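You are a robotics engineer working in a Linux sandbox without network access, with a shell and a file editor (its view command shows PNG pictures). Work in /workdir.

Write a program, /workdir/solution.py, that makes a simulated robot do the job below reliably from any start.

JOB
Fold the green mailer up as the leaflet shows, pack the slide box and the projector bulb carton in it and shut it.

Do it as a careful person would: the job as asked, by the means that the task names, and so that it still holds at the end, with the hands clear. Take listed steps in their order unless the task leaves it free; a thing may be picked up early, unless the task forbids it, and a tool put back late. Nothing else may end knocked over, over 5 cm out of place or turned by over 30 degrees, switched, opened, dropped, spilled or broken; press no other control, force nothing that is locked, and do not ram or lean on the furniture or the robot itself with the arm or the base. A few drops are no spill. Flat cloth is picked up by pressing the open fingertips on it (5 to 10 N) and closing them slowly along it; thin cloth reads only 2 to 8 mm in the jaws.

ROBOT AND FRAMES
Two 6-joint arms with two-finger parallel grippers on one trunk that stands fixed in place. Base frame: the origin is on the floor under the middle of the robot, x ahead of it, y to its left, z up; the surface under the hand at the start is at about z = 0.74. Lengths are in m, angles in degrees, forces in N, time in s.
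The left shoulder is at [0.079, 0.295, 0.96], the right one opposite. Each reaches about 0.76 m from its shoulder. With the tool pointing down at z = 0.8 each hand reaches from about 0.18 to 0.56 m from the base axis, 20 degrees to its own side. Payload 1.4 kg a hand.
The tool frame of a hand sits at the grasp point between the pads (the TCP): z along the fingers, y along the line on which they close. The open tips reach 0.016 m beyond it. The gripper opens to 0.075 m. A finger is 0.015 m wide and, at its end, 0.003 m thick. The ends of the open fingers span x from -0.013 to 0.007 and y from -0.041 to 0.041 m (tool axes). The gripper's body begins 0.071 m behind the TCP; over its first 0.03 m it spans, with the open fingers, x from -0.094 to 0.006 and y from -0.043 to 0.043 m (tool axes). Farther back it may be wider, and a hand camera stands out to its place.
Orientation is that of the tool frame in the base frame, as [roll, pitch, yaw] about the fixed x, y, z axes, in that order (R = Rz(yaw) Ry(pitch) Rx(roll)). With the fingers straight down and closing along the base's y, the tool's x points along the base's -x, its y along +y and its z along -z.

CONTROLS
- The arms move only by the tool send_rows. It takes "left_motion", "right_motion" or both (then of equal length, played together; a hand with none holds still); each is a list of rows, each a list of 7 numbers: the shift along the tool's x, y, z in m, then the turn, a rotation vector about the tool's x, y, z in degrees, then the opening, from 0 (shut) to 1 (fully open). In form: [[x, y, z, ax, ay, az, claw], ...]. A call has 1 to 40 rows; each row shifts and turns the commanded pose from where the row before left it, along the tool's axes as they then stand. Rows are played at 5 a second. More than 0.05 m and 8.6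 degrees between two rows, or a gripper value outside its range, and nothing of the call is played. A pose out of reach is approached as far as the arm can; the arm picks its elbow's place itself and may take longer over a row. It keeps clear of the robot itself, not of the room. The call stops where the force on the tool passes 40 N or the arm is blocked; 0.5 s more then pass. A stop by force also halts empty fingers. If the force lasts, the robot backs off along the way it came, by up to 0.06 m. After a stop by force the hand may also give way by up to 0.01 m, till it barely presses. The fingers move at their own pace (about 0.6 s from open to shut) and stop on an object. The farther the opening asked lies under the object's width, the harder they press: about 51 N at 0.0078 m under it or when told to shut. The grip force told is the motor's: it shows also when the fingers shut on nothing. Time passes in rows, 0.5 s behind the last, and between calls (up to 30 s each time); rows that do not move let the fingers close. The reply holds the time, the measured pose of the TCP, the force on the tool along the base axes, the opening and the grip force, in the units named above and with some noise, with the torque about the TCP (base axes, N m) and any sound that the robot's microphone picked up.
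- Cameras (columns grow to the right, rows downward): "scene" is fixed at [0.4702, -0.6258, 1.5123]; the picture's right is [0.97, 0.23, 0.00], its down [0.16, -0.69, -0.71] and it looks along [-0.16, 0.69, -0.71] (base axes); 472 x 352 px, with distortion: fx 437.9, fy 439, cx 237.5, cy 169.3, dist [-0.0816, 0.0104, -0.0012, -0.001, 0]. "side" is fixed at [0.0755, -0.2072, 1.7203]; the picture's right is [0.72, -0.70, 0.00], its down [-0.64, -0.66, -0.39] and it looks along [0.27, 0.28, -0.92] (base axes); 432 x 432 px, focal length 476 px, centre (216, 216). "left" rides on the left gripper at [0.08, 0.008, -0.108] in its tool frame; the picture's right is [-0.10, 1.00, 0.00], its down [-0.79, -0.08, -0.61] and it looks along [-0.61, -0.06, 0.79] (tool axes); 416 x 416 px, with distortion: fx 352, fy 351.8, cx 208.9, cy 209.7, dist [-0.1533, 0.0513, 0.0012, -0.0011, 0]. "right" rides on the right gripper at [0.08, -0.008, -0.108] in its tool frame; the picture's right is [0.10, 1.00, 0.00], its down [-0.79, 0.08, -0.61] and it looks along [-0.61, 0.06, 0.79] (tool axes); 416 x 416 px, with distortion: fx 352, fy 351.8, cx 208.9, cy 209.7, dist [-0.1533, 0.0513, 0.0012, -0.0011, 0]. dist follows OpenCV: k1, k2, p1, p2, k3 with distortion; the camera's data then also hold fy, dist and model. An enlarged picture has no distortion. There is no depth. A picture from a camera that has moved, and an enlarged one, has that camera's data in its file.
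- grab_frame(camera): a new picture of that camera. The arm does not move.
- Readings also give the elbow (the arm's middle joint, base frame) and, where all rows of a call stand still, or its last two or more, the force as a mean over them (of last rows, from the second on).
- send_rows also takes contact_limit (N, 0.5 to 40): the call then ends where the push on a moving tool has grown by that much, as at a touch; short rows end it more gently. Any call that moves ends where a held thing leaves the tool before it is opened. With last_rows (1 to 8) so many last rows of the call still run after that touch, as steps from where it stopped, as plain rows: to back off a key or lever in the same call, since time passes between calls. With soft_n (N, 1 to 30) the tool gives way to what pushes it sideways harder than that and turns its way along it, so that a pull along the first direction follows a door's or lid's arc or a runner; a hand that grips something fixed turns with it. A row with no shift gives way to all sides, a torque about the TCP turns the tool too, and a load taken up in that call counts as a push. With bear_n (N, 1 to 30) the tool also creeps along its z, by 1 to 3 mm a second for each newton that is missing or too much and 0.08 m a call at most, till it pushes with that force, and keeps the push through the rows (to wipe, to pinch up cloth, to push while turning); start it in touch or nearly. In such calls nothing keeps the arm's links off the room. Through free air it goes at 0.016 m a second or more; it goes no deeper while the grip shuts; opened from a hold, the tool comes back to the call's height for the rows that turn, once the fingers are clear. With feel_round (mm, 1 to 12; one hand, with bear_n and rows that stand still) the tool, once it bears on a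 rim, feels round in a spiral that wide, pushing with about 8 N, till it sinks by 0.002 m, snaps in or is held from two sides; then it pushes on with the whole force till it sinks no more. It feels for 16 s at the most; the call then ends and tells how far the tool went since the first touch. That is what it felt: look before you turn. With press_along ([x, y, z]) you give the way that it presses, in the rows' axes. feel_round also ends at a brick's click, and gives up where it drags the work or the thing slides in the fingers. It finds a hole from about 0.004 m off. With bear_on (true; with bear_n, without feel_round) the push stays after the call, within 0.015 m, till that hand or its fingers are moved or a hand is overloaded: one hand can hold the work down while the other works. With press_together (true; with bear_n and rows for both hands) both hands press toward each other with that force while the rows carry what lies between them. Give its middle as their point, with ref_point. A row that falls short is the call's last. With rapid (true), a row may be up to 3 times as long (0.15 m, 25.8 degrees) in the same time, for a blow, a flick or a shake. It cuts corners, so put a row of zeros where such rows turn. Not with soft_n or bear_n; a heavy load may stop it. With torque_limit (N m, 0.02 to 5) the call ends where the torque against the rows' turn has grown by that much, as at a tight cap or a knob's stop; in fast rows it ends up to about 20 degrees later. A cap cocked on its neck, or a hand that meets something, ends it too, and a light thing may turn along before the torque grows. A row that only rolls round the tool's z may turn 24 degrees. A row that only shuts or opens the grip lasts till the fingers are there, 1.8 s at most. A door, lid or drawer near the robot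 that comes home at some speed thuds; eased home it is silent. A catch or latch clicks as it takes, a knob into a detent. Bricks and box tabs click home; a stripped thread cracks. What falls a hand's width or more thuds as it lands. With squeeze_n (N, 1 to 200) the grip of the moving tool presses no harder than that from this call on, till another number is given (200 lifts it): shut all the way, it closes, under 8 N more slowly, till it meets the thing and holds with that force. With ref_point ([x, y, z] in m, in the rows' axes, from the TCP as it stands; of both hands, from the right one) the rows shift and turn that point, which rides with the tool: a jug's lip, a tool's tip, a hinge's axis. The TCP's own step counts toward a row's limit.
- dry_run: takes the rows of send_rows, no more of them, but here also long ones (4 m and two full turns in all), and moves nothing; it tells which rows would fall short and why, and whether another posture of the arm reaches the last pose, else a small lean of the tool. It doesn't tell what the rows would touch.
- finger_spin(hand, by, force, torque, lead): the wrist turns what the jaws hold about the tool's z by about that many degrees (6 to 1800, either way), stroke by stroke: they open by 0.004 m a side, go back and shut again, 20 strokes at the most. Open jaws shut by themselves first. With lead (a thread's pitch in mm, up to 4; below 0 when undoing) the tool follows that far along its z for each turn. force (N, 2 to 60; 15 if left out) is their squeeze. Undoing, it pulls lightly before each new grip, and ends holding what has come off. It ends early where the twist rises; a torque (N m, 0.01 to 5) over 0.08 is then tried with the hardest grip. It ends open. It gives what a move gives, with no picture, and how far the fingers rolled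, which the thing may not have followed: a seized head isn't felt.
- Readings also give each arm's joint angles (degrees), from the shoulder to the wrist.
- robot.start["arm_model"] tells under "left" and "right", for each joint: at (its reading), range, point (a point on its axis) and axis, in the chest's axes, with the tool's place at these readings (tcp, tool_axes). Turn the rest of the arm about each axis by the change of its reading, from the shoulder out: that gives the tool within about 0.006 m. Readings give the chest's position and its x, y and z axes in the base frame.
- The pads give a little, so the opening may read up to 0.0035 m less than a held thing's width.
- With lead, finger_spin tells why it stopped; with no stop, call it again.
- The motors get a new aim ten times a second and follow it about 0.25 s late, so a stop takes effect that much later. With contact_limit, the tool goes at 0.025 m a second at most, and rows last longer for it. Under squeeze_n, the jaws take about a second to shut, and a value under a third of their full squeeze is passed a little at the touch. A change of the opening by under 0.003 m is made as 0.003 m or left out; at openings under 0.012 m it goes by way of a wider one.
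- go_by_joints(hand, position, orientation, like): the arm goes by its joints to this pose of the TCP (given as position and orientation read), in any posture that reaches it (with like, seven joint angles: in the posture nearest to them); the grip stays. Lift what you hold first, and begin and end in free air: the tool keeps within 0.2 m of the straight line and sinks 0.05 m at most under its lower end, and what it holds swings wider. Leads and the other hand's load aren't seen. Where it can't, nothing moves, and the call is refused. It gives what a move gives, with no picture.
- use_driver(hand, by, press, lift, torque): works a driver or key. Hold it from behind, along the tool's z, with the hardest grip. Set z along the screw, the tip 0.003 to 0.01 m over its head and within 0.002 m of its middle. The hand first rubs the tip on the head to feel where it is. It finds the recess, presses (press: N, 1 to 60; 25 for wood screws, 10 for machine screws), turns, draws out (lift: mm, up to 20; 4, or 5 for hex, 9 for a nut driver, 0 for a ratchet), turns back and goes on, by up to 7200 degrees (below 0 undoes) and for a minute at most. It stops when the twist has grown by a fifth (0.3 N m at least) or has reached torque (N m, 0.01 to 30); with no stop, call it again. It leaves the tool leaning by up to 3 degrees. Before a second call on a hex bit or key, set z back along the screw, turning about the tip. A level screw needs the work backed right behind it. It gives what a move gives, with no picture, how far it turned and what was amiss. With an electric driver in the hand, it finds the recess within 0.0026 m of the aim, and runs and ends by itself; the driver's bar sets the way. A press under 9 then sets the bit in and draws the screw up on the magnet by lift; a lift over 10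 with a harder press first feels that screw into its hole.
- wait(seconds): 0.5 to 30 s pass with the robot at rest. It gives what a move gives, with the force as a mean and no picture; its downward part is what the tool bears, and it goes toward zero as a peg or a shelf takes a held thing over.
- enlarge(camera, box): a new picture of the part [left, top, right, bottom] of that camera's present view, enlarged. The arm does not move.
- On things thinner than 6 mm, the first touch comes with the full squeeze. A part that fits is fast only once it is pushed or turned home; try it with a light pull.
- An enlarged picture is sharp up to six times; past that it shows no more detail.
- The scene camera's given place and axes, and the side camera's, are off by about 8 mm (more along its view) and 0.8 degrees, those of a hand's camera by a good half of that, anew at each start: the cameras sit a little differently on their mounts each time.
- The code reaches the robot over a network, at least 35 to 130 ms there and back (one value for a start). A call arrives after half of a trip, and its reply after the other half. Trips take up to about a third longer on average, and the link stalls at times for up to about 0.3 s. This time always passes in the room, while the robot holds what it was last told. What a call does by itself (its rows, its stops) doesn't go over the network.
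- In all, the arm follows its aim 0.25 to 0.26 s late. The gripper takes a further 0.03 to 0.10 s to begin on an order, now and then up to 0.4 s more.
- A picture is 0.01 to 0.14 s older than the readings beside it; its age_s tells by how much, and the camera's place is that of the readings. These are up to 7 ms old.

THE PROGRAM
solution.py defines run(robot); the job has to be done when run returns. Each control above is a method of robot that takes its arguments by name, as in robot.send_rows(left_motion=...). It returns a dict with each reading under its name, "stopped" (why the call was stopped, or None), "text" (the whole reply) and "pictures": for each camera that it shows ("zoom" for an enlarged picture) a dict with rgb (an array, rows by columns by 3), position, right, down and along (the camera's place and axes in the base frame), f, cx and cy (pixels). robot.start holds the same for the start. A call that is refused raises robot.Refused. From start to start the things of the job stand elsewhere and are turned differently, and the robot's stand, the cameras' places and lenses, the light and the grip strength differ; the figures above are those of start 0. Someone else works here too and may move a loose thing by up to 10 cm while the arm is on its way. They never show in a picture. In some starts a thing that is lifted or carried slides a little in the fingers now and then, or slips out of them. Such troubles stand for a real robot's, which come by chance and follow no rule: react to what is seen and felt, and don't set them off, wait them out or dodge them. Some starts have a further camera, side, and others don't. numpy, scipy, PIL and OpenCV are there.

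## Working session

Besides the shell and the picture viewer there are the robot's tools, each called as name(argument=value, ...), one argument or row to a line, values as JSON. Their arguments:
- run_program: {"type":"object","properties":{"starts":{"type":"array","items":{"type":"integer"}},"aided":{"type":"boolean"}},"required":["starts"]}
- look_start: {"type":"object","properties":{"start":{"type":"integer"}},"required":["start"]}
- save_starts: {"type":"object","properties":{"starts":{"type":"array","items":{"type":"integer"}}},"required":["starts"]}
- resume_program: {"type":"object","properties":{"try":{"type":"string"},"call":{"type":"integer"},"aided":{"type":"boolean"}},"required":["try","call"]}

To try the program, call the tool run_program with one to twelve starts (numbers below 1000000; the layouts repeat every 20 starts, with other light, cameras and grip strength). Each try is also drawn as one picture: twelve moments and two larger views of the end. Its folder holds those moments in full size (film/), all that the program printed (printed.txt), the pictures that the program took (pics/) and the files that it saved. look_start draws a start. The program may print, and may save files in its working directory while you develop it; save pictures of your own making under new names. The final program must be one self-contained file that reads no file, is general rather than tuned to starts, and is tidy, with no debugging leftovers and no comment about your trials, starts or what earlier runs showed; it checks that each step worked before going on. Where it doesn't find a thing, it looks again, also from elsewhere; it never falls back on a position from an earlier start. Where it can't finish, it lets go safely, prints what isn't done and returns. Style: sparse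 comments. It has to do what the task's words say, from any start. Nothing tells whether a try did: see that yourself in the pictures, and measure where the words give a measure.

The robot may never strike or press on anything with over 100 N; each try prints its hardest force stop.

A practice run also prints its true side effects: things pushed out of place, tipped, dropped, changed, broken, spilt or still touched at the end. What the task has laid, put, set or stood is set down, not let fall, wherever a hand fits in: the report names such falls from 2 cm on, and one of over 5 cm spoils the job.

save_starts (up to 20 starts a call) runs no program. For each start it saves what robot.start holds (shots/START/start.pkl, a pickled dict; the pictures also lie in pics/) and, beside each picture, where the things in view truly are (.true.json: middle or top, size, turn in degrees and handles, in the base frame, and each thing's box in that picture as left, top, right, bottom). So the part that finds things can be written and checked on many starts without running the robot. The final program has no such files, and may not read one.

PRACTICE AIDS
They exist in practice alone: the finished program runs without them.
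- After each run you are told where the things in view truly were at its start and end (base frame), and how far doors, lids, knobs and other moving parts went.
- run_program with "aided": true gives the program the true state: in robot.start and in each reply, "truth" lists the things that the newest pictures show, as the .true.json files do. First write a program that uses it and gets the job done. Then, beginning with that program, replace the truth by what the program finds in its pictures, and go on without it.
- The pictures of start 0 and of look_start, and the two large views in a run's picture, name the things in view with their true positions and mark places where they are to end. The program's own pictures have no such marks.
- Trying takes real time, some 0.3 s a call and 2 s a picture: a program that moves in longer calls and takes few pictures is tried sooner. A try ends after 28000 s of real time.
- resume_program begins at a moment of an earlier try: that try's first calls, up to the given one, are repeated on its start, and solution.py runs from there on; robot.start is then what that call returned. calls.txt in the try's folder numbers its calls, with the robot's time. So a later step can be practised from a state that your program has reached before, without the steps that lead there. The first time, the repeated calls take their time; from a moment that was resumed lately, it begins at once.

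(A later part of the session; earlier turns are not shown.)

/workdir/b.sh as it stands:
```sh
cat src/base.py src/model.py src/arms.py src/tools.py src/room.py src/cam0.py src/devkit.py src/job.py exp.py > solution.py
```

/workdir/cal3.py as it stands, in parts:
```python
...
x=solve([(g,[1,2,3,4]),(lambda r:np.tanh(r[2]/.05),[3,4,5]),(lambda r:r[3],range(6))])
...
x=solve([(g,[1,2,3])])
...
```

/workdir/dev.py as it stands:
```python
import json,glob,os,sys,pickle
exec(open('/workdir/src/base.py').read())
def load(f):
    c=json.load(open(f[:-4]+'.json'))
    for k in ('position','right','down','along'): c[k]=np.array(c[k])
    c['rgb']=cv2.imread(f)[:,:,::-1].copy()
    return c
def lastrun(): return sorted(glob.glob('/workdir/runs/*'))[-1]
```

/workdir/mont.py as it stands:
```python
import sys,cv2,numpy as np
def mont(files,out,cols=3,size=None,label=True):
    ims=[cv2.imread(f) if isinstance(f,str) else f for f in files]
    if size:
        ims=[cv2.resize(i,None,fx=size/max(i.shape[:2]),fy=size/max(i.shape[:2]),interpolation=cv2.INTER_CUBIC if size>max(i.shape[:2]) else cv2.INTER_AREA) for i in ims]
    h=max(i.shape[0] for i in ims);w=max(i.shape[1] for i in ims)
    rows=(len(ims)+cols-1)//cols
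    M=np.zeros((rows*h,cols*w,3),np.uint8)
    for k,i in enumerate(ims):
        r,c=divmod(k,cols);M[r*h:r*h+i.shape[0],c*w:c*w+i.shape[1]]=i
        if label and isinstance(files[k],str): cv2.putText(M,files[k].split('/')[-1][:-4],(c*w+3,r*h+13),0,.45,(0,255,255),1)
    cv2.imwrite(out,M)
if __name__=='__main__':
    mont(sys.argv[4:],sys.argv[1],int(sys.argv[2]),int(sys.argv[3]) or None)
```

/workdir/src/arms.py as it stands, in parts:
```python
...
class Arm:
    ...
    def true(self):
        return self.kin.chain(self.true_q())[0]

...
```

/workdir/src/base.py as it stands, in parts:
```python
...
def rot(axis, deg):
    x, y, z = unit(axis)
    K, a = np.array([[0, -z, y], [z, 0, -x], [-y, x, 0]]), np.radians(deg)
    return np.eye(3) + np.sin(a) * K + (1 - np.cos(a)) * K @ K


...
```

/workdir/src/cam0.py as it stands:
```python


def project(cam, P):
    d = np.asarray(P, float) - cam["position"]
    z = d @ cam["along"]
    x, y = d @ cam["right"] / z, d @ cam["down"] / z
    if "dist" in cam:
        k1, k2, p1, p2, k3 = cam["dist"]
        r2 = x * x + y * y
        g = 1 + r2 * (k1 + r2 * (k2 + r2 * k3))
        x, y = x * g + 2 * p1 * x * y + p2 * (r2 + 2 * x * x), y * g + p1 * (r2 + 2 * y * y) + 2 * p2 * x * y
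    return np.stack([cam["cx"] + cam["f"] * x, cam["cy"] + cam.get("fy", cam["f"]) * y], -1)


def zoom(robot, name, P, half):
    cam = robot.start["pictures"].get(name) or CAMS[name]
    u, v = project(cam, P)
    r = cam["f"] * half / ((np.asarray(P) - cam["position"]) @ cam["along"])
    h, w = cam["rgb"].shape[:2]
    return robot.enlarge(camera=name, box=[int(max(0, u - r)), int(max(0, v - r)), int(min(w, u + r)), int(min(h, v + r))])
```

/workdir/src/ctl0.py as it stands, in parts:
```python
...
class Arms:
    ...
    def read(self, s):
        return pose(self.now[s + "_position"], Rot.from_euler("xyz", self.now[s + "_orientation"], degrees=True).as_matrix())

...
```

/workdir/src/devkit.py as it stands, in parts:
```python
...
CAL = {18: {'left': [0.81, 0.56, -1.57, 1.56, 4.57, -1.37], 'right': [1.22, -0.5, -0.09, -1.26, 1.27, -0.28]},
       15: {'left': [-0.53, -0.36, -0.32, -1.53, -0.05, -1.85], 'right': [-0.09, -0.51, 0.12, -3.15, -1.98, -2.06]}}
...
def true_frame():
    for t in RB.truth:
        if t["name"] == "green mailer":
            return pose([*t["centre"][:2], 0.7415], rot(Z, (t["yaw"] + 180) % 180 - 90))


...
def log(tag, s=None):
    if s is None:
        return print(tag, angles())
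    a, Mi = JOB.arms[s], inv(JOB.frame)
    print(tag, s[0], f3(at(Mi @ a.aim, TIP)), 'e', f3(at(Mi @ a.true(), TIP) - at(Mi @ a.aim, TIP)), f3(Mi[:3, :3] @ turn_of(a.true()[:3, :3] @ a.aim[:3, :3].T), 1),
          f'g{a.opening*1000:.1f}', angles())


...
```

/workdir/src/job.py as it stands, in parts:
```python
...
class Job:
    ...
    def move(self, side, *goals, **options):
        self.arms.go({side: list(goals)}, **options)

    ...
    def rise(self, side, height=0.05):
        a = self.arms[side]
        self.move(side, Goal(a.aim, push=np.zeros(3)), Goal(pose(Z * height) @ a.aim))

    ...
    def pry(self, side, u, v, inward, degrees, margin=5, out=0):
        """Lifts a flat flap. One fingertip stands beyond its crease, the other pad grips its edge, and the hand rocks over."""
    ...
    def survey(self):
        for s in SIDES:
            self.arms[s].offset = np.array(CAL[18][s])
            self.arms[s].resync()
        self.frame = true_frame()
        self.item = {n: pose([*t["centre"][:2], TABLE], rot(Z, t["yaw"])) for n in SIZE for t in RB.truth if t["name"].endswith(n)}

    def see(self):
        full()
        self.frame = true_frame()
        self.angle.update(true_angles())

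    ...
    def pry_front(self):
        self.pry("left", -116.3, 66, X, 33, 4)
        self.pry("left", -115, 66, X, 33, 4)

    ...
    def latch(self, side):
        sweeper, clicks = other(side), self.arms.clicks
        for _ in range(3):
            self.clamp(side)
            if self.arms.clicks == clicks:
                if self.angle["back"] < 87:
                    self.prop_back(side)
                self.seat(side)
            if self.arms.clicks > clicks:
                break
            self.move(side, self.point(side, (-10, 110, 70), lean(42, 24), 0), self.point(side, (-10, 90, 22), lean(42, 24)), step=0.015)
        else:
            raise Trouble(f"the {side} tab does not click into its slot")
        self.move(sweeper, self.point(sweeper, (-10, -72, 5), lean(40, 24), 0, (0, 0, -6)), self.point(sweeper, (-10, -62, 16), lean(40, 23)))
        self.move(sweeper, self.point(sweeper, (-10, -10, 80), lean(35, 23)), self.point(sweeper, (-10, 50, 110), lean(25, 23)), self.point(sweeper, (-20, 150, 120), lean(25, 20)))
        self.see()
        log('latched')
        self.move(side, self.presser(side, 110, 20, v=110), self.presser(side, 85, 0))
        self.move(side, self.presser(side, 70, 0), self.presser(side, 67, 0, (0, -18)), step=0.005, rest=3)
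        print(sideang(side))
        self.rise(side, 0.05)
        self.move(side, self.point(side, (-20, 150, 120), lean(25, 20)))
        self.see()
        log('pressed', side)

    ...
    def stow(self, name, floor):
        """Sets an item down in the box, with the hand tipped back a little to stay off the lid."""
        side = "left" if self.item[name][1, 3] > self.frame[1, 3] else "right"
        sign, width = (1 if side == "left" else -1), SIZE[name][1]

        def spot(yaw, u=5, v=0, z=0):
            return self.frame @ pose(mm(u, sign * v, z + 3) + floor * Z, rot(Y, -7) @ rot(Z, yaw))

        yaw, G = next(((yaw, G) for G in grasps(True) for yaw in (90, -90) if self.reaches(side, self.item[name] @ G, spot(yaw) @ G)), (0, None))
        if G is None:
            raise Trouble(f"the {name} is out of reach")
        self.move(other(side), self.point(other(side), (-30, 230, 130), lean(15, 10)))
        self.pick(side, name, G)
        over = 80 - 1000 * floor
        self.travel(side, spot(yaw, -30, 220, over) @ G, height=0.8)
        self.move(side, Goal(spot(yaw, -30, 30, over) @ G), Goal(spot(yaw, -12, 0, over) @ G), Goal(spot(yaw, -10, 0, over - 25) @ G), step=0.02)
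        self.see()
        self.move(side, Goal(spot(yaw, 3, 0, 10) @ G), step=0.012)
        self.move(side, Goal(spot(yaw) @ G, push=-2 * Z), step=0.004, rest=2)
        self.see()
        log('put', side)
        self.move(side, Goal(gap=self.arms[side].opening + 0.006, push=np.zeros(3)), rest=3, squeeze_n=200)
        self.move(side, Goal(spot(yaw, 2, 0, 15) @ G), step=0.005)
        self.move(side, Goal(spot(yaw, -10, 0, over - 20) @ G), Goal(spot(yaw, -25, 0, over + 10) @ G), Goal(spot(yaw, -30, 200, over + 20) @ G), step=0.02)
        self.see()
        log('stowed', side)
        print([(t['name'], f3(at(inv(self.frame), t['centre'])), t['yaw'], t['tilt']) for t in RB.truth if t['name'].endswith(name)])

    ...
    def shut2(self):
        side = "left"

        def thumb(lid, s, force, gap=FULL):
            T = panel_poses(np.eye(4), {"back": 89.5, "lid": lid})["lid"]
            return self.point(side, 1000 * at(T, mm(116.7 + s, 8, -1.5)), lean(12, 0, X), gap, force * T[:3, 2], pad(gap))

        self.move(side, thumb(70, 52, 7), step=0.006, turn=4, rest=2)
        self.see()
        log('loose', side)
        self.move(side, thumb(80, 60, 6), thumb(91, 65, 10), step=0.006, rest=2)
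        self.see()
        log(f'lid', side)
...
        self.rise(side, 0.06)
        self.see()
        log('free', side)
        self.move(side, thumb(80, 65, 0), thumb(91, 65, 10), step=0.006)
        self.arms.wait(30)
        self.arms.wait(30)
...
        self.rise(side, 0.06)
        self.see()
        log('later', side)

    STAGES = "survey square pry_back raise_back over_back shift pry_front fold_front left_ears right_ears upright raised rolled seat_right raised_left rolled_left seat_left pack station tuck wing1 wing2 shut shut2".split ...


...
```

View /workdir/v/a.png

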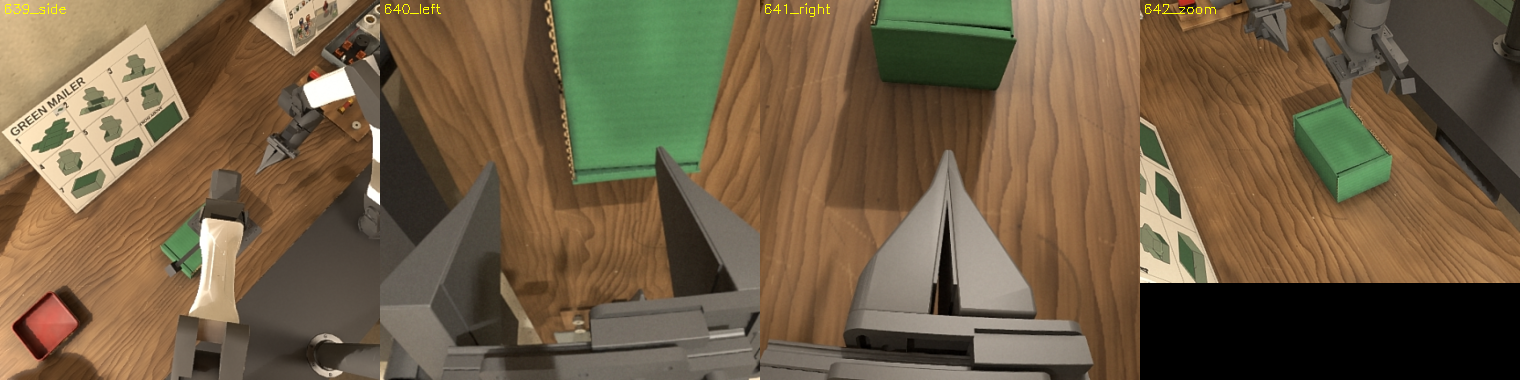

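```bash
cd /workdir; for r in 112 113 114; do ls -l --time-style=full-iso runs/${r}_start18 | awk '{print $7,$9}' | sort | sed -n '2p;$p' | tr '\n' ' '; ls -ld --time-style=full-iso runs/${r}_start18 | awk '{print $7}'; done; ls runs | head -20 | tr '\n' ' '; cat cal3.py; ls runs/011_*; python3 - <<'E'
import json,glob,pickle
for s in range(20):
    t=json.load(open(glob.glob(f'/workdir/shots/{s}/pics/*scene*.true.json')[0]))
    t=t if isinstance(t,list) else t.get('things',t)
    st=pickle.load(open(f'/workdir/shots/{s}/start.pkl','rb'))
    m=[x for x in t if x['name']=='green mailer']
    print(s,m[0]['centre'] if m else None,list(st['pictures']),st['chest position'],st['left_position'],st['right_position'])
E
```

```text
00:00:00.000000000 calls.txt 03:18:15.088691121 film 03:18:15.104691121
00:00:00.000000000 calls.txt 03:25:09.408708596 film 03:25:09.432708597
00:00:00.000000000 calls.txt 03:30:25.468721927 film 03:30:25.512721929
002_start0 003_start0 004_start0 005_start15 006_start18 007_start18 008_start18 009_start18 010_start18 011_start15 011_start18 012_start18 013_start18 014_start18 015_start18 016_start18 017_start18 018_start18 019_start18 020_start18 from cal2 import *
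D=[]
for run in sys.argv[1:]:
  st,out=pickle.load(open(f'v/cal_{run}.pkl','rb'))
  for s in SIDES:
    K=Kin(st['arm_model'][s],pose([0,0,.96])); E=[o for o in out if o[0]==s]
    mount=inv(rd(E[0][2],s))@camT(E[0][2]['pic'][1]); rows=[]
    for k,o in enumerate(E[1:]):
        q=jq(o[2],s); Tr=rd(o[2],s); F,p,a=K.chain(q)
        qb,_=K.solve(blend(E[k][1],o[1],.93),q); qc,_=K.solve(o[1],q)
        Tc=Tr@mount; Dl=inv(Tc)@o[3]; y=err(Dl)
        J=np.vstack([(np.cross(a,Tc[:3,3]-p)@Tc[:3,:3]).T*1000*np.pi/180,(a@Tc[:3,:3]).T])
        rows.append((y,J,grav(K,q),np.tanh((qc-qb)/.3),q-qc,o[6]*.3**2,Tc,q))
    D.append((run,s,rows))
def solve(feats,verbose=True):
    nf=sum(len(f[1]) for f in feats); n=len(D)*12+nf+3*len(D)//2; A=[];b=[];raw=[]
    for i,(run,s,rows) in enumerate(D):
        for r in rows:
            y,J=r[:2]; a=np.zeros((6,n)); a[:,i*12:i*12+6]=J; a[:,i*12+6:i*12+12]=np.eye(6); k=len(D)*12
            for f,js in feats:
                for j in js: a[:,k]=J[:,j]*f(r)[j]; k+=1
            Tc=r[6]; k+=3*(i//2); a[:3,k:k+2]=Tc[:2,:3].T; a[:3,k+2]=Tc[:3,:3].T@np.cross(Z,Tc[:3,3]-[.32,0,0])*17.45; a[3:,k+2]=Tc[2,:3]
            C=r[5]+J@np.diag([.08,.08,.08,.12,.12,.12])**2@J.T+np.diag([.2,.2,.2,.04,.04,.04])**2; W=np.linalg.inv(np.linalg.cholesky(C))
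            A.append(W@a);b.append(W@y);raw.append((a,y))
    pri=np.r_[np.tile([1/3]*6+[1/4]*3+[1/.5]*3,len(D)),[.3]*nf,np.tile([2,2,4],len(D)//2)]
    x=np.linalg.lstsq(np.vstack(A+[np.diag(pri)]),np.r_[np.ravel(b),np.zeros(n)],rcond=None)[0]
    res=np.array([y-a@x for a,y in raw]); tip=res[:,:3]+np.cross(np.radians(res[:,3:]),[0,-20,145])
    print('chi',np.mean((np.vstack(A)@x-np.ravel(b))**2).round(2),'rms',res.std(0),'tip',tip.std(0),'coef',x[len(D)*12:len(D)*12+nf])
    return x
g=lambda r:r[2]
solve([])
solve([(g,[1,2,3,4,5])])
solve([(g,[1,2,3]),(lambda r:r[3],range(6))])
solve([(g,[1,2,3]),(lambda r:r[4],range(6))])
x=solve([(g,[1,2,3,4]),(lambda r:np.tanh(r[2]/.05),[3,4,5]),(lambda r:r[3],range(6))])
for i in range(len(D)): print(D[i][:2],x[i*12:i*12+12])
print(np.array([r[2] for r in D[0][2]]).mean(0),np.array([r[2] for r in D[0][2]]).std(0))
x=solve([(g,[1,2,3])])
for i in range(len(D)): print(D[i][:2],x[i*12:i*12+12].round(2).tolist())
runs/011_start15:
calls.txt
film
film.png
log.pkl
pics
printed.txt
solution.py

runs/011_start18:
calls.txt
film
film.png
log.pkl
pics
printed.txt
solution.py
0 [0.27, 0.08, 0.741] ['scene', 'right', 'left', 'side'] [-0.0002, 0.0, 0.9601] [0.3246, 0.2273, 1.0137] [0.2897, -0.4192, 0.9826]
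1 [0.289, -0.032, 0.741] ['scene', 'right', 'left', 'side'] [0.0001, 0.0002, 0.9598] [0.3623, 0.485, 0.9479] [0.3336, -0.2121, 0.9923]
2 [0.349, 0.02, 0.741] ['scene', 'right', 'left', 'side'] [0.0, 0.0, 0.9601] [0.2474, 0.4839, 1.0103] [0.348, -0.5033, 0.9513]
3 [0.31, -0.07, 0.741] ['scene', 'right', 'left', 'side'] [-0.0001, 0.0001, 0.9601] [0.275, 0.4452, 0.9804] [0.2459, -0.4808, 0.9877]
4 [0.392, -0.016, 0.741] ['scene', 'right', 'left', 'side'] [0.0001, 0.0002, 0.9599] [0.2659, 0.4606, 0.982] [0.3229, -0.5297, 0.9529]
5 [0.377, 0.095, 0.741] ['scene', 'right', 'left', 'side'] [-0.0001, 0.0001, 0.9599] [0.2244, 0.5018, 1.0113] [0.2886, -0.4185, 0.9906]
6 [0.283, 0.184, 0.741] ['scene', 'right', 'left', 'side'] [0.0001, 0.0, 0.9599] [0.2968, 0.4094, 0.9884] [0.2723, 0.0127, 0.9516]
7 [0.281, 0.054, 0.741] ['scene', 'right', 'left', 'side'] [0.0, -0.0, 0.9599] [0.303, 0.5549, 0.9515] [0.3477, -0.4939, 0.9506]
8 [0.279, -0.001, 0.741] ['scene', 'right', 'left', 'side'] [0.0001, 0.0001, 0.96] [0.3501, 0.1813, 0.9517] [0.35, -0.4962, 0.9506]
9 [0.37, 0.002, 0.741] ['scene', 'right', 'left', 'side'] [-0.0001, 0.0, 0.9602] [0.2497, 0.4755, 1.0034] [0.3421, -0.5079, 0.9531]
10 [0.383, -0.015, 0.741] ['scene', 'right', 'left', 'side'] [-0.0, -0.0002, 0.9601] [0.3474, 0.4996, 0.9526] [0.3077, -0.5497, 0.9518]
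11 [0.34, -0.076, 0.741] ['scene', 'right', 'left', 'side'] [0.0, -0.0001, 0.96] [0.3496, 0.4952, 0.9514] [0.3024, -0.5537, 0.9528]
12 [0.323, 0.011, 0.741] ['scene', 'right', 'left', 'side'] [-0.0, -0.0001, 0.9601] [0.3314, 0.5204, 0.9523] [0.3616, -0.1592, 0.9517]
13 [0.3, 0.042, 0.741] ['scene', 'right', 'left', 'side'] [-0.0002, 0.0, 0.9598] [0.3089, 0.5479, 0.952] [0.3194, -0.1028, 0.9512]
14 [0.294, 0.06, 0.741] ['scene', 'right', 'left', 'side'] [0.0001, -0.0002, 0.9601] [0.3299, 0.2166, 0.9515] [0.2719, -0.0206, 0.9513]
15 [0.316, 0.019, 0.741] ['scene', 'right', 'left', 'side'] [-0.0, 0.0002, 0.9601] [0.2493, 0.4778, 1.015] [0.2717, -0.4473, 0.9715]
16 [0.414, -0.036, 0.741] ['scene', 'right', 'left', 'side'] [0.0002, -0.0002, 0.9598] [0.2622, 0.4682, 1.0191] [0.308, -0.1304, 0.9518]
17 [0.283, 0.124, 0.741] ['scene', 'right', 'left', 'side'] [0.0001, 0.0002, 0.9601] [0.3206, 0.3418, 0.9511] [0.2721, 0.0124, 0.9519]
18 [0.336, -0.103, 0.741] ['scene', 'right', 'left', 'side'] [0.0001, -0.0, 0.96] [0.3667, 0.4663, 0.9488] [0.2254, -0.5016, 0.9979]
19 [0.247, -0.025, 0.741] ['scene', 'right', 'left', 'side'] [0.0001, -0.0, 0.9599] [0.3112, 0.1208, 0.9517] [0.3094, -0.5495, 0.9526]
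```

```bash
cd /workdir; cat cal1.py cal2.py; sed -n '/^def run/,$p' runs/011_start18/solution.py; ls runs/011_start18/pics | wc -l; ls runs/*/view_*.pkl | wc -l
```

```text
from dev import *
exec(open('src/ctl0.py').read()); exec(open('src/model.py').read()); exec(open('src/aid.py').read())
from mont import mont
def camT(c): return pose(c['position'],Rot.from_matrix(np.column_stack([c['right'],c['down'],c['along']])).as_matrix())
def withT(c,T): return dict(c,position=T[:3,3],right=T[:3,0],down=T[:3,1],along=T[:3,2])
def flat_edges(step=.004):
    pts=[];nr=[]
    polys=[(p[3]*1000).astype(np.float32) for p in PANELS.values()]
    for n,(_,_,_,o) in PANELS.items():
        sg=np.sign(cv2.contourArea(o.astype(np.float32),True))
        for a,b in zip(o,np.roll(o,-1,0)):
            L=np.linalg.norm(b-a)
            if L<.006: continue
            d=(b-a)/L; nn=sg*np.array([d[1],-d[0]])
            for t in np.linspace(.003,L-.003,max(1,int(L/step))):
                p=a+t*d
                if any(cv2.pointPolygonTest(q,tuple(map(float,(p+k*nn)*1000)),False)>=0 for q in polys for k in (.001,.004)): continue
                pts.append([*p,HALF]); nr.append([*nn,0])
    return np.array(pts),np.array(nr)
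EP,EN=flat_edges()
def samp(im,uv): return cv2.remap(im,uv[...,0].astype(np.float32),uv[...,1].astype(np.float32),cv2.INTER_LINEAR,borderMode=cv2.BORDER_CONSTANT,borderValue=np.nan)
def dpose(x): return pose(x[:3]/1000,Rot.from_rotvec(x[3:],degrees=True).as_matrix())
def fit(c,M,hand):
    f=c['rgb'].astype(np.float32); lg=np.log(cv2.GaussianBlur(f,(0,0),.7)+8)
    g=lg[...,1]-lg[...,0]
    gm=(g>.13).astype(np.float32); gm=gm*2-1; gm[hand]=0
    T=camT(c); best=(-1e9,)
    for roll in (-6,-3,0,3,6):
        Tr=T@pose(R=rot(Z,roll)); im=np.zeros((416+160,416+160),np.float32)
        for p in PANELS.values():
            o=p[3]; o=np.vstack([np.linspace(a,b,5) for a,b in zip(o,np.roll(o,-1,0))])
            cc=withT(c,Tr); cc.pop('dist')
            cv2.fillPoly(im,[np.round(project(cc,at(M,np.c_[o,o[:,0]*0]))+80).clip(-3000,3000).astype(np.int32)],1)
        sc=cv2.matchTemplate(im[::2,::2].copy(),gm[::2,::2].copy(),cv2.TM_CCORR); _,v,_,loc=cv2.minMaxLoc(sc)
        if v>best[0]: best=(v,roll,loc[0]*2-80,loc[1]*2-80)
    T=T@pose(R=rot(Z,best[1])@Rot.from_rotvec([-best[3]/380,best[2]/380,0]).as_matrix())
    gg=(f[...,1]-f[...,0])/cv2.GaussianBlur(f.mean(2)+10,(0,0),6); gg[hand]=np.nan
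    P=at(M,EP); N=at(M,EP+EN*.001)
    for r in (20,14,8,5,3,3):
        cc=withT(c,T); uv=project(cc,P); tan=project(cc,at(M,EP+np.cross(Z,EN)*.001))-uv; n=tan[:,::-1]*[1,-1]; n/=np.linalg.norm(n,axis=1)[:,None]
        n*=np.sign(((project(cc,N)-uv)*n).sum(1))[:,None]
        s=np.arange(-r-2,r+2.01,.5); pr=samp(gg,uv[:,None]+s[None,:,None]*n[:,None])
        d=np.nan_to_num(pr[:,:-4]-pr[:,4:]); d*=(pr[:,:-4]>0.05)&(pr[:,4:]<0.1); k=d[:,1:-1].argmax(1)+1; i=np.arange(len(k))
        d=np.nan_to_num(pr[:,:-4]-pr[:,4:])
        ok=(d[i,k]>.15)&(k>1)&(k<d.shape[1]-2)&((P-T[:3,3])@T[:3,2]>.05)
        off=s[k+2]+.5*np.clip(.5*(d[i,k-1]-d[i,k+1])/(d[i,k-1]-2*d[i,k]+d[i,k+1]-1e-9),-1,1)
        tg=uv+off[:,None]*n
        if ok.sum()<20: return None
        res=lambda x:((project(withT(c,T@dpose(x)),P[ok])-tg[ok])*n[ok]).sum(1)
        o=least_squares(res,np.zeros(6),loss='cauchy',f_scale=r/6); T=T@dpose(o.x)
    im=c['rgb'][:,:,::-1].copy()
    for p in project(withT(c,T),P): cv2.circle(im,tuple(np.clip(p,-99,999).round().astype(int).tolist()),1,(0,0,255),-1)
    return T,ok.sum(),np.median(np.abs(o.fun)),np.linalg.inv(o.jac.T@o.jac+1e-9*np.eye(6)),im,(P[ok],tg[ok],n[ok],o.fun,EP[ok],EN[ok])
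if __name__=='__main__':
  for run in sys.argv[1:]:
    L=pickle.load(open(f'runs/{run}/log.pkl','rb')); st=L.pop(); M=mailer_of(st)
    out=[];ims=[]
    for s in SIDES:
        E=[(cmd,r) for cmd,r in L if r.get('pic',[0])[0]==s]
        stack=np.array([r['pic'][1]['rgb'].max(2) for _,r in E]); hand=cv2.dilate((np.percentile(stack,40,axis=0)<85).astype(np.uint8),np.ones((9,9)))>0
        for cmd,r in E:
            c=r['pic'][1]; o=fit(c,M,hand)
            if o is None: continue
            T,n,med,cov,im,obs=o; ims.append(im)
            D=inv(camT(c))@T
            out.append((s,cmd[s],r,T,n,med,cov,obs))
    pickle.dump((st,out),open(f'v/cal_{run}.pkl','wb')); mont(ims[:24],'v/a.png',6,250)
    print(run,[(o[4],round(float(o[5]),2)) for o in out])
from cal1 import *
np.set_printoptions(precision=2,suppress=True,linewidth=200)
def rd(r,s): return pose(r[s+'_position'],Rot.from_euler('xyz',r[s+'_orientation'],degrees=True).as_matrix())
def jq(r,s): return np.array(r[s+'_joint angles'])[[0,1,3,4,5,6]]
def err(D): return np.r_[D[:3,3]*1000,turn_of(D[:3,:3])]
def grav(K,q):
    F,p,a=K.chain(q)
    ms=[(1.2,(p[1]+p[2])/2,1),(1.0,(p[2]+p[3])/2,2),(.5,p[4],3),(.4,p[5],4),(.7,at(F,[-.04,0,-.08]),5)]
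    return np.array([sum(a[j]@np.cross(c-p[j],[0,0,-9.81*m]) for m,c,k in ms if k>=j) for j in range(6)])
if __name__=='__main__':
 for run in sys.argv[1:]:
  st,out=pickle.load(open(f'v/cal_{run}.pkl','rb'))
  for s in SIDES:
    K=Kin(st['arm_model'][s],pose([0,0,.96])); E=[o for o in out if o[0]==s]
    fk=np.array([err(inv(K.chain(jq(o[2],s))[0])@rd(o[2],s)) for o in E]); print(run,s,'fk-read',fk.mean(0),fk.std(0))
    mount=inv(rd(E[0][2],s))@camT(E[0][2]['pic'][1])
    d=np.array([err(inv(rd(o[2],s))@o[3]@inv(mount)) for o in E]); print(' true-read',d.mean(0),d.std(0))
    G=np.array([grav(K,jq(o[2],s)) for o in E])
    def resid(x,mode):
        R=[]
        for o,g in zip(E,G):
            q=jq(o[2],s); dq=x[:6]+mode[0]*x[12:18]*g+mode[1]*x[18:24]*np.tanh(g/.05)
            T=dpose(np.r_[x[24:26],0,0,0,x[26]*.1])@K.chain(q+dq)[0]@inv(K.chain(q)[0])@rd(o[2],s)@mount@dpose(x[6:12])
            e=err(inv(T@inv(mount))@o[3]@inv(mount)); R.append(e*[1,1,1,4,4,4])
        return np.r_[np.ravel(R),x[:6]/3,x[6:9]/4,x[9:12]/.4,x[12:18]/2,x[18:24]/2,x[24:27]*2]
    for mode in ((0,0),(1,0),(1,1)):
        o=least_squares(resid,np.zeros(27),args=(mode,),loss='soft_l1'); r=o.fun[:len(E)*6].reshape(-1,6)/[1,1,1,4,4,4]
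        print('  ',mode,'rms',r.std(0),'off',o.x[:6],'mount',o.x[6:12],'\n        flex',o.x[12:18],'lash',o.x[18:24])
def run(robot):
    import pickle
    try: main(robot)
    finally: pickle.dump(LOG,open('log.pkl','wb'))
def PR(p,R,off): return M@pose(np.array(p)/1000-R@np.array(off),R)
def main(robot):
    setup(robot)
    rng=np.random.default_rng(1)
    ch=pose(robot.start['chest position'])
    park={'left':pose([0.28,0.42,0.98],axes(-Z,Y)),'right':pose([0.28,-0.42,0.98],axes(-Z,Y))}
    A.go(left=[(park['left'],1)],right=[(park['right'],1)])
    for s,sg in (('left',1),('right',-1)):
        K=Kin(robot.start['arm_model'][s],ch); n=0
        while n<26:
            t=rng.uniform(0,60); az=rng.uniform(-100,100)
            d=rot(Z,az)@(-sg*Y); R=axes(tilt(d,t),rot(Z,rng.uniform(-70,70))@Y)
            c=R@[-.61,-.06*sg,.79]
            if c[2]>-.6: continue
            aim=np.array([rng.uniform(-.02,.12),rng.uniform(-.1,.1),0])
            h=rng.uniform(.2,.3)
            cp=aim-c*h/-c[2]-R@[.79,.08*sg,.61]*0.06
            T=M@pose(cp-R@[.08,.008*sg,-.108],R)
            if T[2,3]<0.82 or T[0,3]>0.47 or T[0,3]<0.2 or at(T,[.08,0,-.108])[0]<0.15: continue
            q,e=K.solve(T,A.joints(s),60)
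            if e>1e-3 or np.min(np.minimum(q-K.lo,K.hi-q))<8: continue
            qq=A.joints(s); ok=True
            for a in np.linspace(0,1,10):
                qq,e=K.solve(blend(A.cmd[s],T,a),qq); ok&=e<1e-3
            if not ok: continue
            A.go(**{s:[(T,1)]},hold=2); r=robot.grab_frame(camera=s); LOG[-1][1]['pic']=(s,r['pictures'][s]); n+=1
        A.go(**{s:[(park[s],1)]})
    LOG.append(robot.start)
112
264
```

save_starts(
  starts=[100,101,102,103,104,105,106,107,108,109,110,111,112,113,114,115,116,117,118,119],
)

```text
shots/100: start.pkl, pics/000_scene.true.json, pics/000_right.true.json, pics/000_left.true.json, pics/000_side.true.json
shots/101: start.pkl, pics/000_scene.true.json, pics/000_right.true.json, pics/000_left.true.json, pics/000_side.true.json
shots/102: start.pkl, pics/000_scene.true.json, pics/000_right.true.json, pics/000_left.true.json, pics/000_side.true.json
shots/103: start.pkl, pics/000_scene.true.json, pics/000_right.true.json, pics/000_left.true.json, pics/000_side.true.json
shots/104: start.pkl, pics/000_scene.true.json, pics/000_right.true.json, pics/000_left.true.json, pics/000_side.true.json
shots/105: start.pkl, pics/000_scene.true.json, pics/000_right.true.json, pics/000_left.true.json, pics/000_side.true.json
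shots/106: start.pkl, pics/000_scene.true.json, pics/000_right.true.json, pics/000_left.true.json, pics/000_side.true.json
shots/107: start.pkl, pics/000_scene.true.json, pics/000_right.true.json, pics/000_left.true.json, pics/000_side.true.json
shots/108: start.pkl, pics/000_scene.true.json, pics/000_right.true.json, pics/000_left.true.json, pics/000_side.true.json
shots/109: start.pkl, pics/000_scene.true.json, pics/000_right.true.json, pics/000_left.true.json, pics/000_side.true.json
shots/110: start.pkl, pics/000_scene.true.json, pics/000_right.true.json, pics/000_left.true.json, pics/000_side.true.json
shots/111: start.pkl, pics/000_scene.true.json, pics/000_right.true.json, pics/000_left.true.json, pics/000_side.true.json
shots/112: start.pkl, pics/000_scene.true.json, pics/000_right.true.json, pics/000_left.true.json, pics/000_side.true.json
shots/113: start.pkl, pics/000_scene.true.json, pics/000_right.true.json, pics/000_left.true.json, pics/000_side.true.json
shots/114: start.pkl, pics/000_scene.true.json, pics/000_right.true.json, pics/000_left.true.json, pics/000_side.true.json
shots/115: start.pkl, pics/000_scene.true.json, pics/000_right.true.json, pics/000_left.true.json, pics/000_side.true.json
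shots/116: start.pkl, pics/000_scene.true.json, pics/000_right.true.json, pics/000_left.true.json, pics/000_side.true.json
shots/117: start.pkl, pics/000_scene.true.json, pics/000_right.true.json, pics/000_left.true.json, pics/000_side.true.json
shots/118: start.pkl, pics/000_scene.true.json, pics/000_right.true.json, pics/000_left.true.json, pics/000_side.true.json
shots/119: start.pkl, pics/000_scene.true.json, pics/000_right.true.json, pics/000_left.true.json, pics/000_side.true.json
```

```bash
cd /workdir; python3 mont.py v/a.png 8 240 $(for s in 100 101 102 103 104 105 106 107 108 109 110 111 112 113 114 115 116 117 118 119; do echo shots/$s/pics/000_scene.png shots/$s/pics/000_side.png; done); python3 - <<'E'
import json,glob,pickle
for s in range(100,120):
    t=json.load(open(glob.glob(f'/workdir/shots/{s}/pics/*side*.true.json')[0]))
    t=t if isinstance(t,list) else t.get('things',t)
    st=pickle.load(open(f'/workdir/shots/{s}/start.pkl','rb'))
    m=[x for x in t if x['name']=='green mailer']
    print(s,(m[0]['centre'],m[0]['yaw']) if m else None,[round(x,2) for x in st['pictures']['scene']['position']],[round(x,2) for x in st['pictures']['side']['position']],st['pictures']['left']['f'],st['left_position'])
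E
```

```text
100 ([0.27, 0.08, 0.741], -87.0) [np.float64(0.49), np.float64(0.95), np.float64(2.19)] [np.float64(0.18), np.float64(-0.03), np.float64(1.71)] 352.0 [0.3403, 0.1995, 0.9519]
101 ([0.289, -0.032, 0.741], -78.0) [np.float64(0.03), np.float64(-0.61), np.float64(1.64)] [np.float64(0.16), np.float64(-0.05), np.float64(1.87)] 352.0 [0.3573, 0.4812, 0.9499]
102 ([0.349, 0.02, 0.741], -69.0) [np.float64(0.03), np.float64(-0.59), np.float64(1.6)] [np.float64(0.1), np.float64(0.24), np.float64(1.8)] 352.0 [0.2489, 0.4817, 1.0257]
103 ([0.31, -0.07, 0.741], -66.0) [np.float64(0.19), np.float64(0.65), np.float64(1.33)] [np.float64(0.15), np.float64(-0.32), np.float64(1.73)] 352.0 [0.3214, 0.0883, 0.9521]
104 ([0.392, -0.016, 0.741], -108.0) [np.float64(0.18), np.float64(-0.59), np.float64(1.61)] [np.float64(0.21), np.float64(0.21), np.float64(1.81)] 352.0 [0.2649, 0.459, 1.0201]
105 ([0.377, 0.095, 0.741], -79.0) [np.float64(-0.08), np.float64(-0.44), np.float64(1.61)] [np.float64(-0.01), np.float64(-0.12), np.float64(2.16)] 352.0 [0.2763, 0.5814, 0.9523]
106 ([0.283, 0.184, 0.741], -124.0) [np.float64(-0.2), np.float64(0.97), np.float64(1.53)] [np.float64(0.01), np.float64(0.09), np.float64(2.02)] 352.0 [0.305, 0.4046, 0.9516]
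107 ([0.281, 0.054, 0.741], -128.0) [np.float64(0.67), np.float64(-0.71), np.float64(1.45)] [np.float64(0.19), np.float64(0.36), np.float64(1.81)] 352.0 [0.3034, 0.5564, 0.9512]
108 ([0.279, -0.001, 0.741], -83.0) [np.float64(0.51), np.float64(-0.49), np.float64(1.64)] [np.float64(0.15), np.float64(-0.02), np.float64(1.79)] 352.0 [0.3303, 0.2183, 0.9517]
109 ([0.37, 0.002, 0.741], -107.0) [np.float64(0.02), np.float64(0.99), np.float64(2.12)] [np.float64(0.27), np.float64(-0.22), np.float64(2.13)] 352.0 [0.31, 0.1222, 0.9521]
110 ([0.383, -0.014, 0.741], -104.0) [np.float64(0.82), np.float64(0.73), np.float64(1.43)] [np.float64(-0.03), np.float64(-0.15), np.float64(2.15)] 352.0 [0.3473, 0.4995, 0.9524]
111 ([0.34, -0.076, 0.741], -68.0) [np.float64(0.58), np.float64(0.64), np.float64(1.62)] [np.float64(0.15), np.float64(-0.13), np.float64(1.78)] 352.0 [0.2784, 0.4409, 1.0176]
112 ([0.323, 0.011, 0.741], -102.0) [np.float64(0.12), np.float64(-0.58), np.float64(1.65)] [np.float64(0.15), np.float64(0.04), np.float64(1.84)] 352.0 [0.2646, 0.4592, 1.0183]
113 ([0.3, 0.042, 0.741], -92.0) [np.float64(0.2), np.float64(-0.66), np.float64(1.41)] [np.float64(0.16), np.float64(0.01), np.float64(1.81)] 352.0 [0.248, 0.4794, 1.013]
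114 ([0.294, 0.06, 0.741], -89.0) [np.float64(0.64), np.float64(0.62), np.float64(1.56)] [np.float64(0.21), np.float64(0.23), np.float64(1.76)] 352.0 [0.2131, 0.5039, 0.9783]
115 ([0.316, 0.019, 0.741], -95.0) [np.float64(0.74), np.float64(-0.94), np.float64(1.69)] [np.float64(0.1), np.float64(0.22), np.float64(1.81)] 352.0 [0.3105, 0.5481, 0.952]
116 ([0.414, -0.036, 0.741], -57.0) [np.float64(0.8), np.float64(1.09), np.float64(1.71)] [np.float64(0.27), np.float64(0.1), np.float64(1.84)] 352.0 [0.3266, 0.5305, 0.9523]
117 ([0.283, 0.124, 0.741], -66.0) [np.float64(0.15), np.float64(0.66), np.float64(1.52)] [np.float64(0.18), np.float64(0.02), np.float64(1.73)] 352.0 [0.3158, 0.2435, 0.9511]
118 ([0.336, -0.103, 0.741], -91.0) [np.float64(-0.07), np.float64(-0.47), np.float64(1.68)] [np.float64(-0.1), np.float64(0.13), np.float64(2.14)] 352.0 [0.3671, 0.4661, 0.9497]
119 ([0.247, -0.025, 0.741], -65.0) [np.float64(0.54), np.float64(-0.68), np.float64(1.49)] [np.float64(0.14), np.float64(0.25), np.float64(1.77)] 352.0 [0.2739, 0.4442, 0.9737]
```

View /workdir/v/a.png

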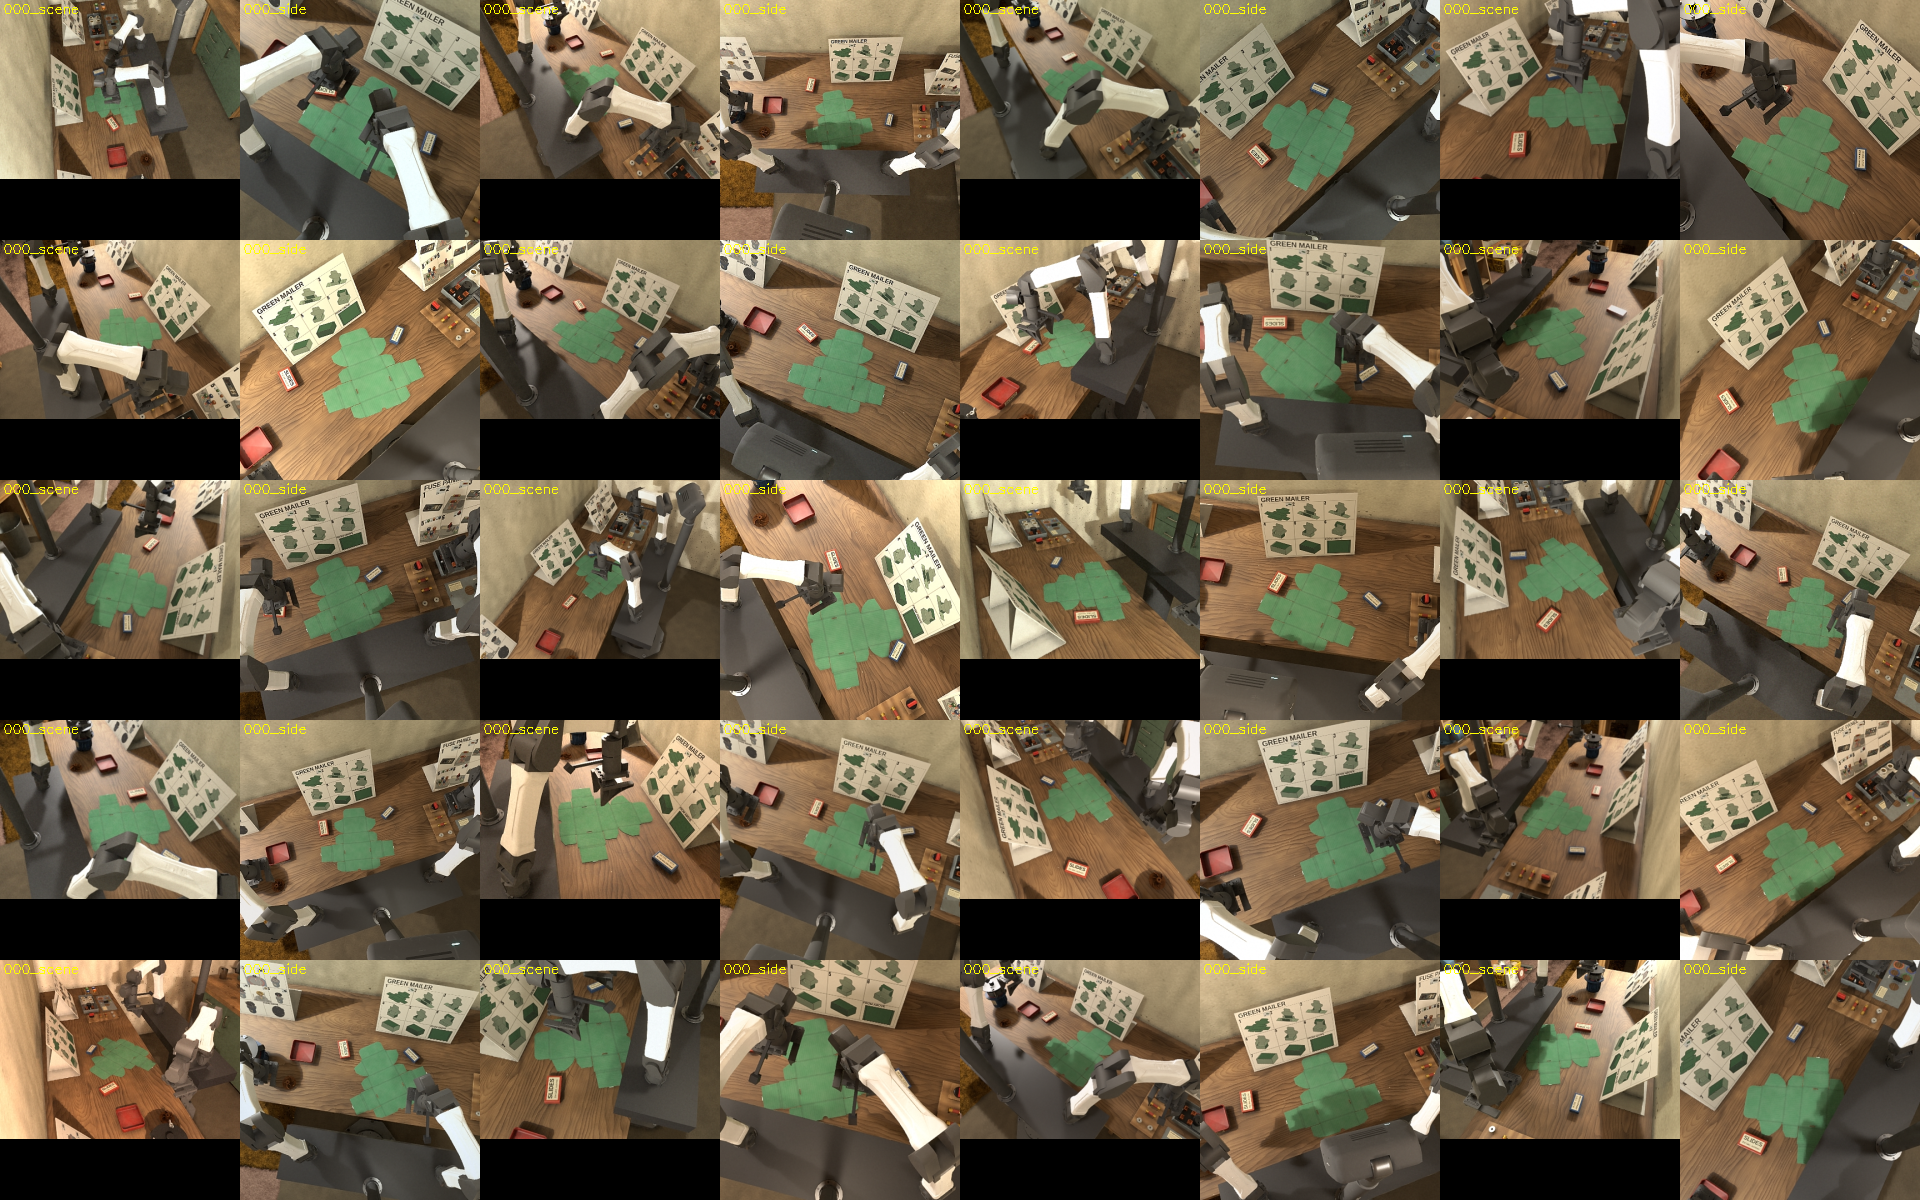

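```bash
cd /workdir; python3 - <<'E'
s=open('src/job.py').read()
s=s.replace("self.arms[s].offset = np.array(CAL[18][s])","self.arms[s].offset = np.array(CAL[18 if true_frame()[1, 3] < -0.05 else 15][s])")
a=s.index("        self.move(side, thumb(90, 65, 1), thumb(80, 65, 0), step=0.001)"); b=s.index("    STAGES =")
s=s[:a]+"""        self.move(side, thumb(90, 65, 0), step=0.001)
        self.rise(side, 0.06)
        self.see()
        log('free', side)

"""+s[b:]
s=s.replace("""        self.pry("left", -116.3, 66, X, 33, 4)
        self.pry("left", -115, 66, X, 33, 4)""","""        for _ in range(3):
            self.pry("left", -116.3 + self.angle["front"] / 8, 66, X, 29, 4)
            if self.angle["front"] > 16:
                break""")
s=s.replace("def spot(yaw, u=5, v=0, z=0)","def spot(yaw, u=7, v=0, z=0)").replace("rot(Y, -7) @ rot(Z, yaw)","rot(Y, -5) @ rot(Z, yaw)").replace("spot(yaw, 3, 0, 10)","spot(yaw, 5, 0, 10)").replace("spot(yaw, 2, 0, 15)","spot(yaw, 5, 0, 15)")
open('src/job.py','w').write(s)
E
sh b.sh
```

```text
(no output)
```

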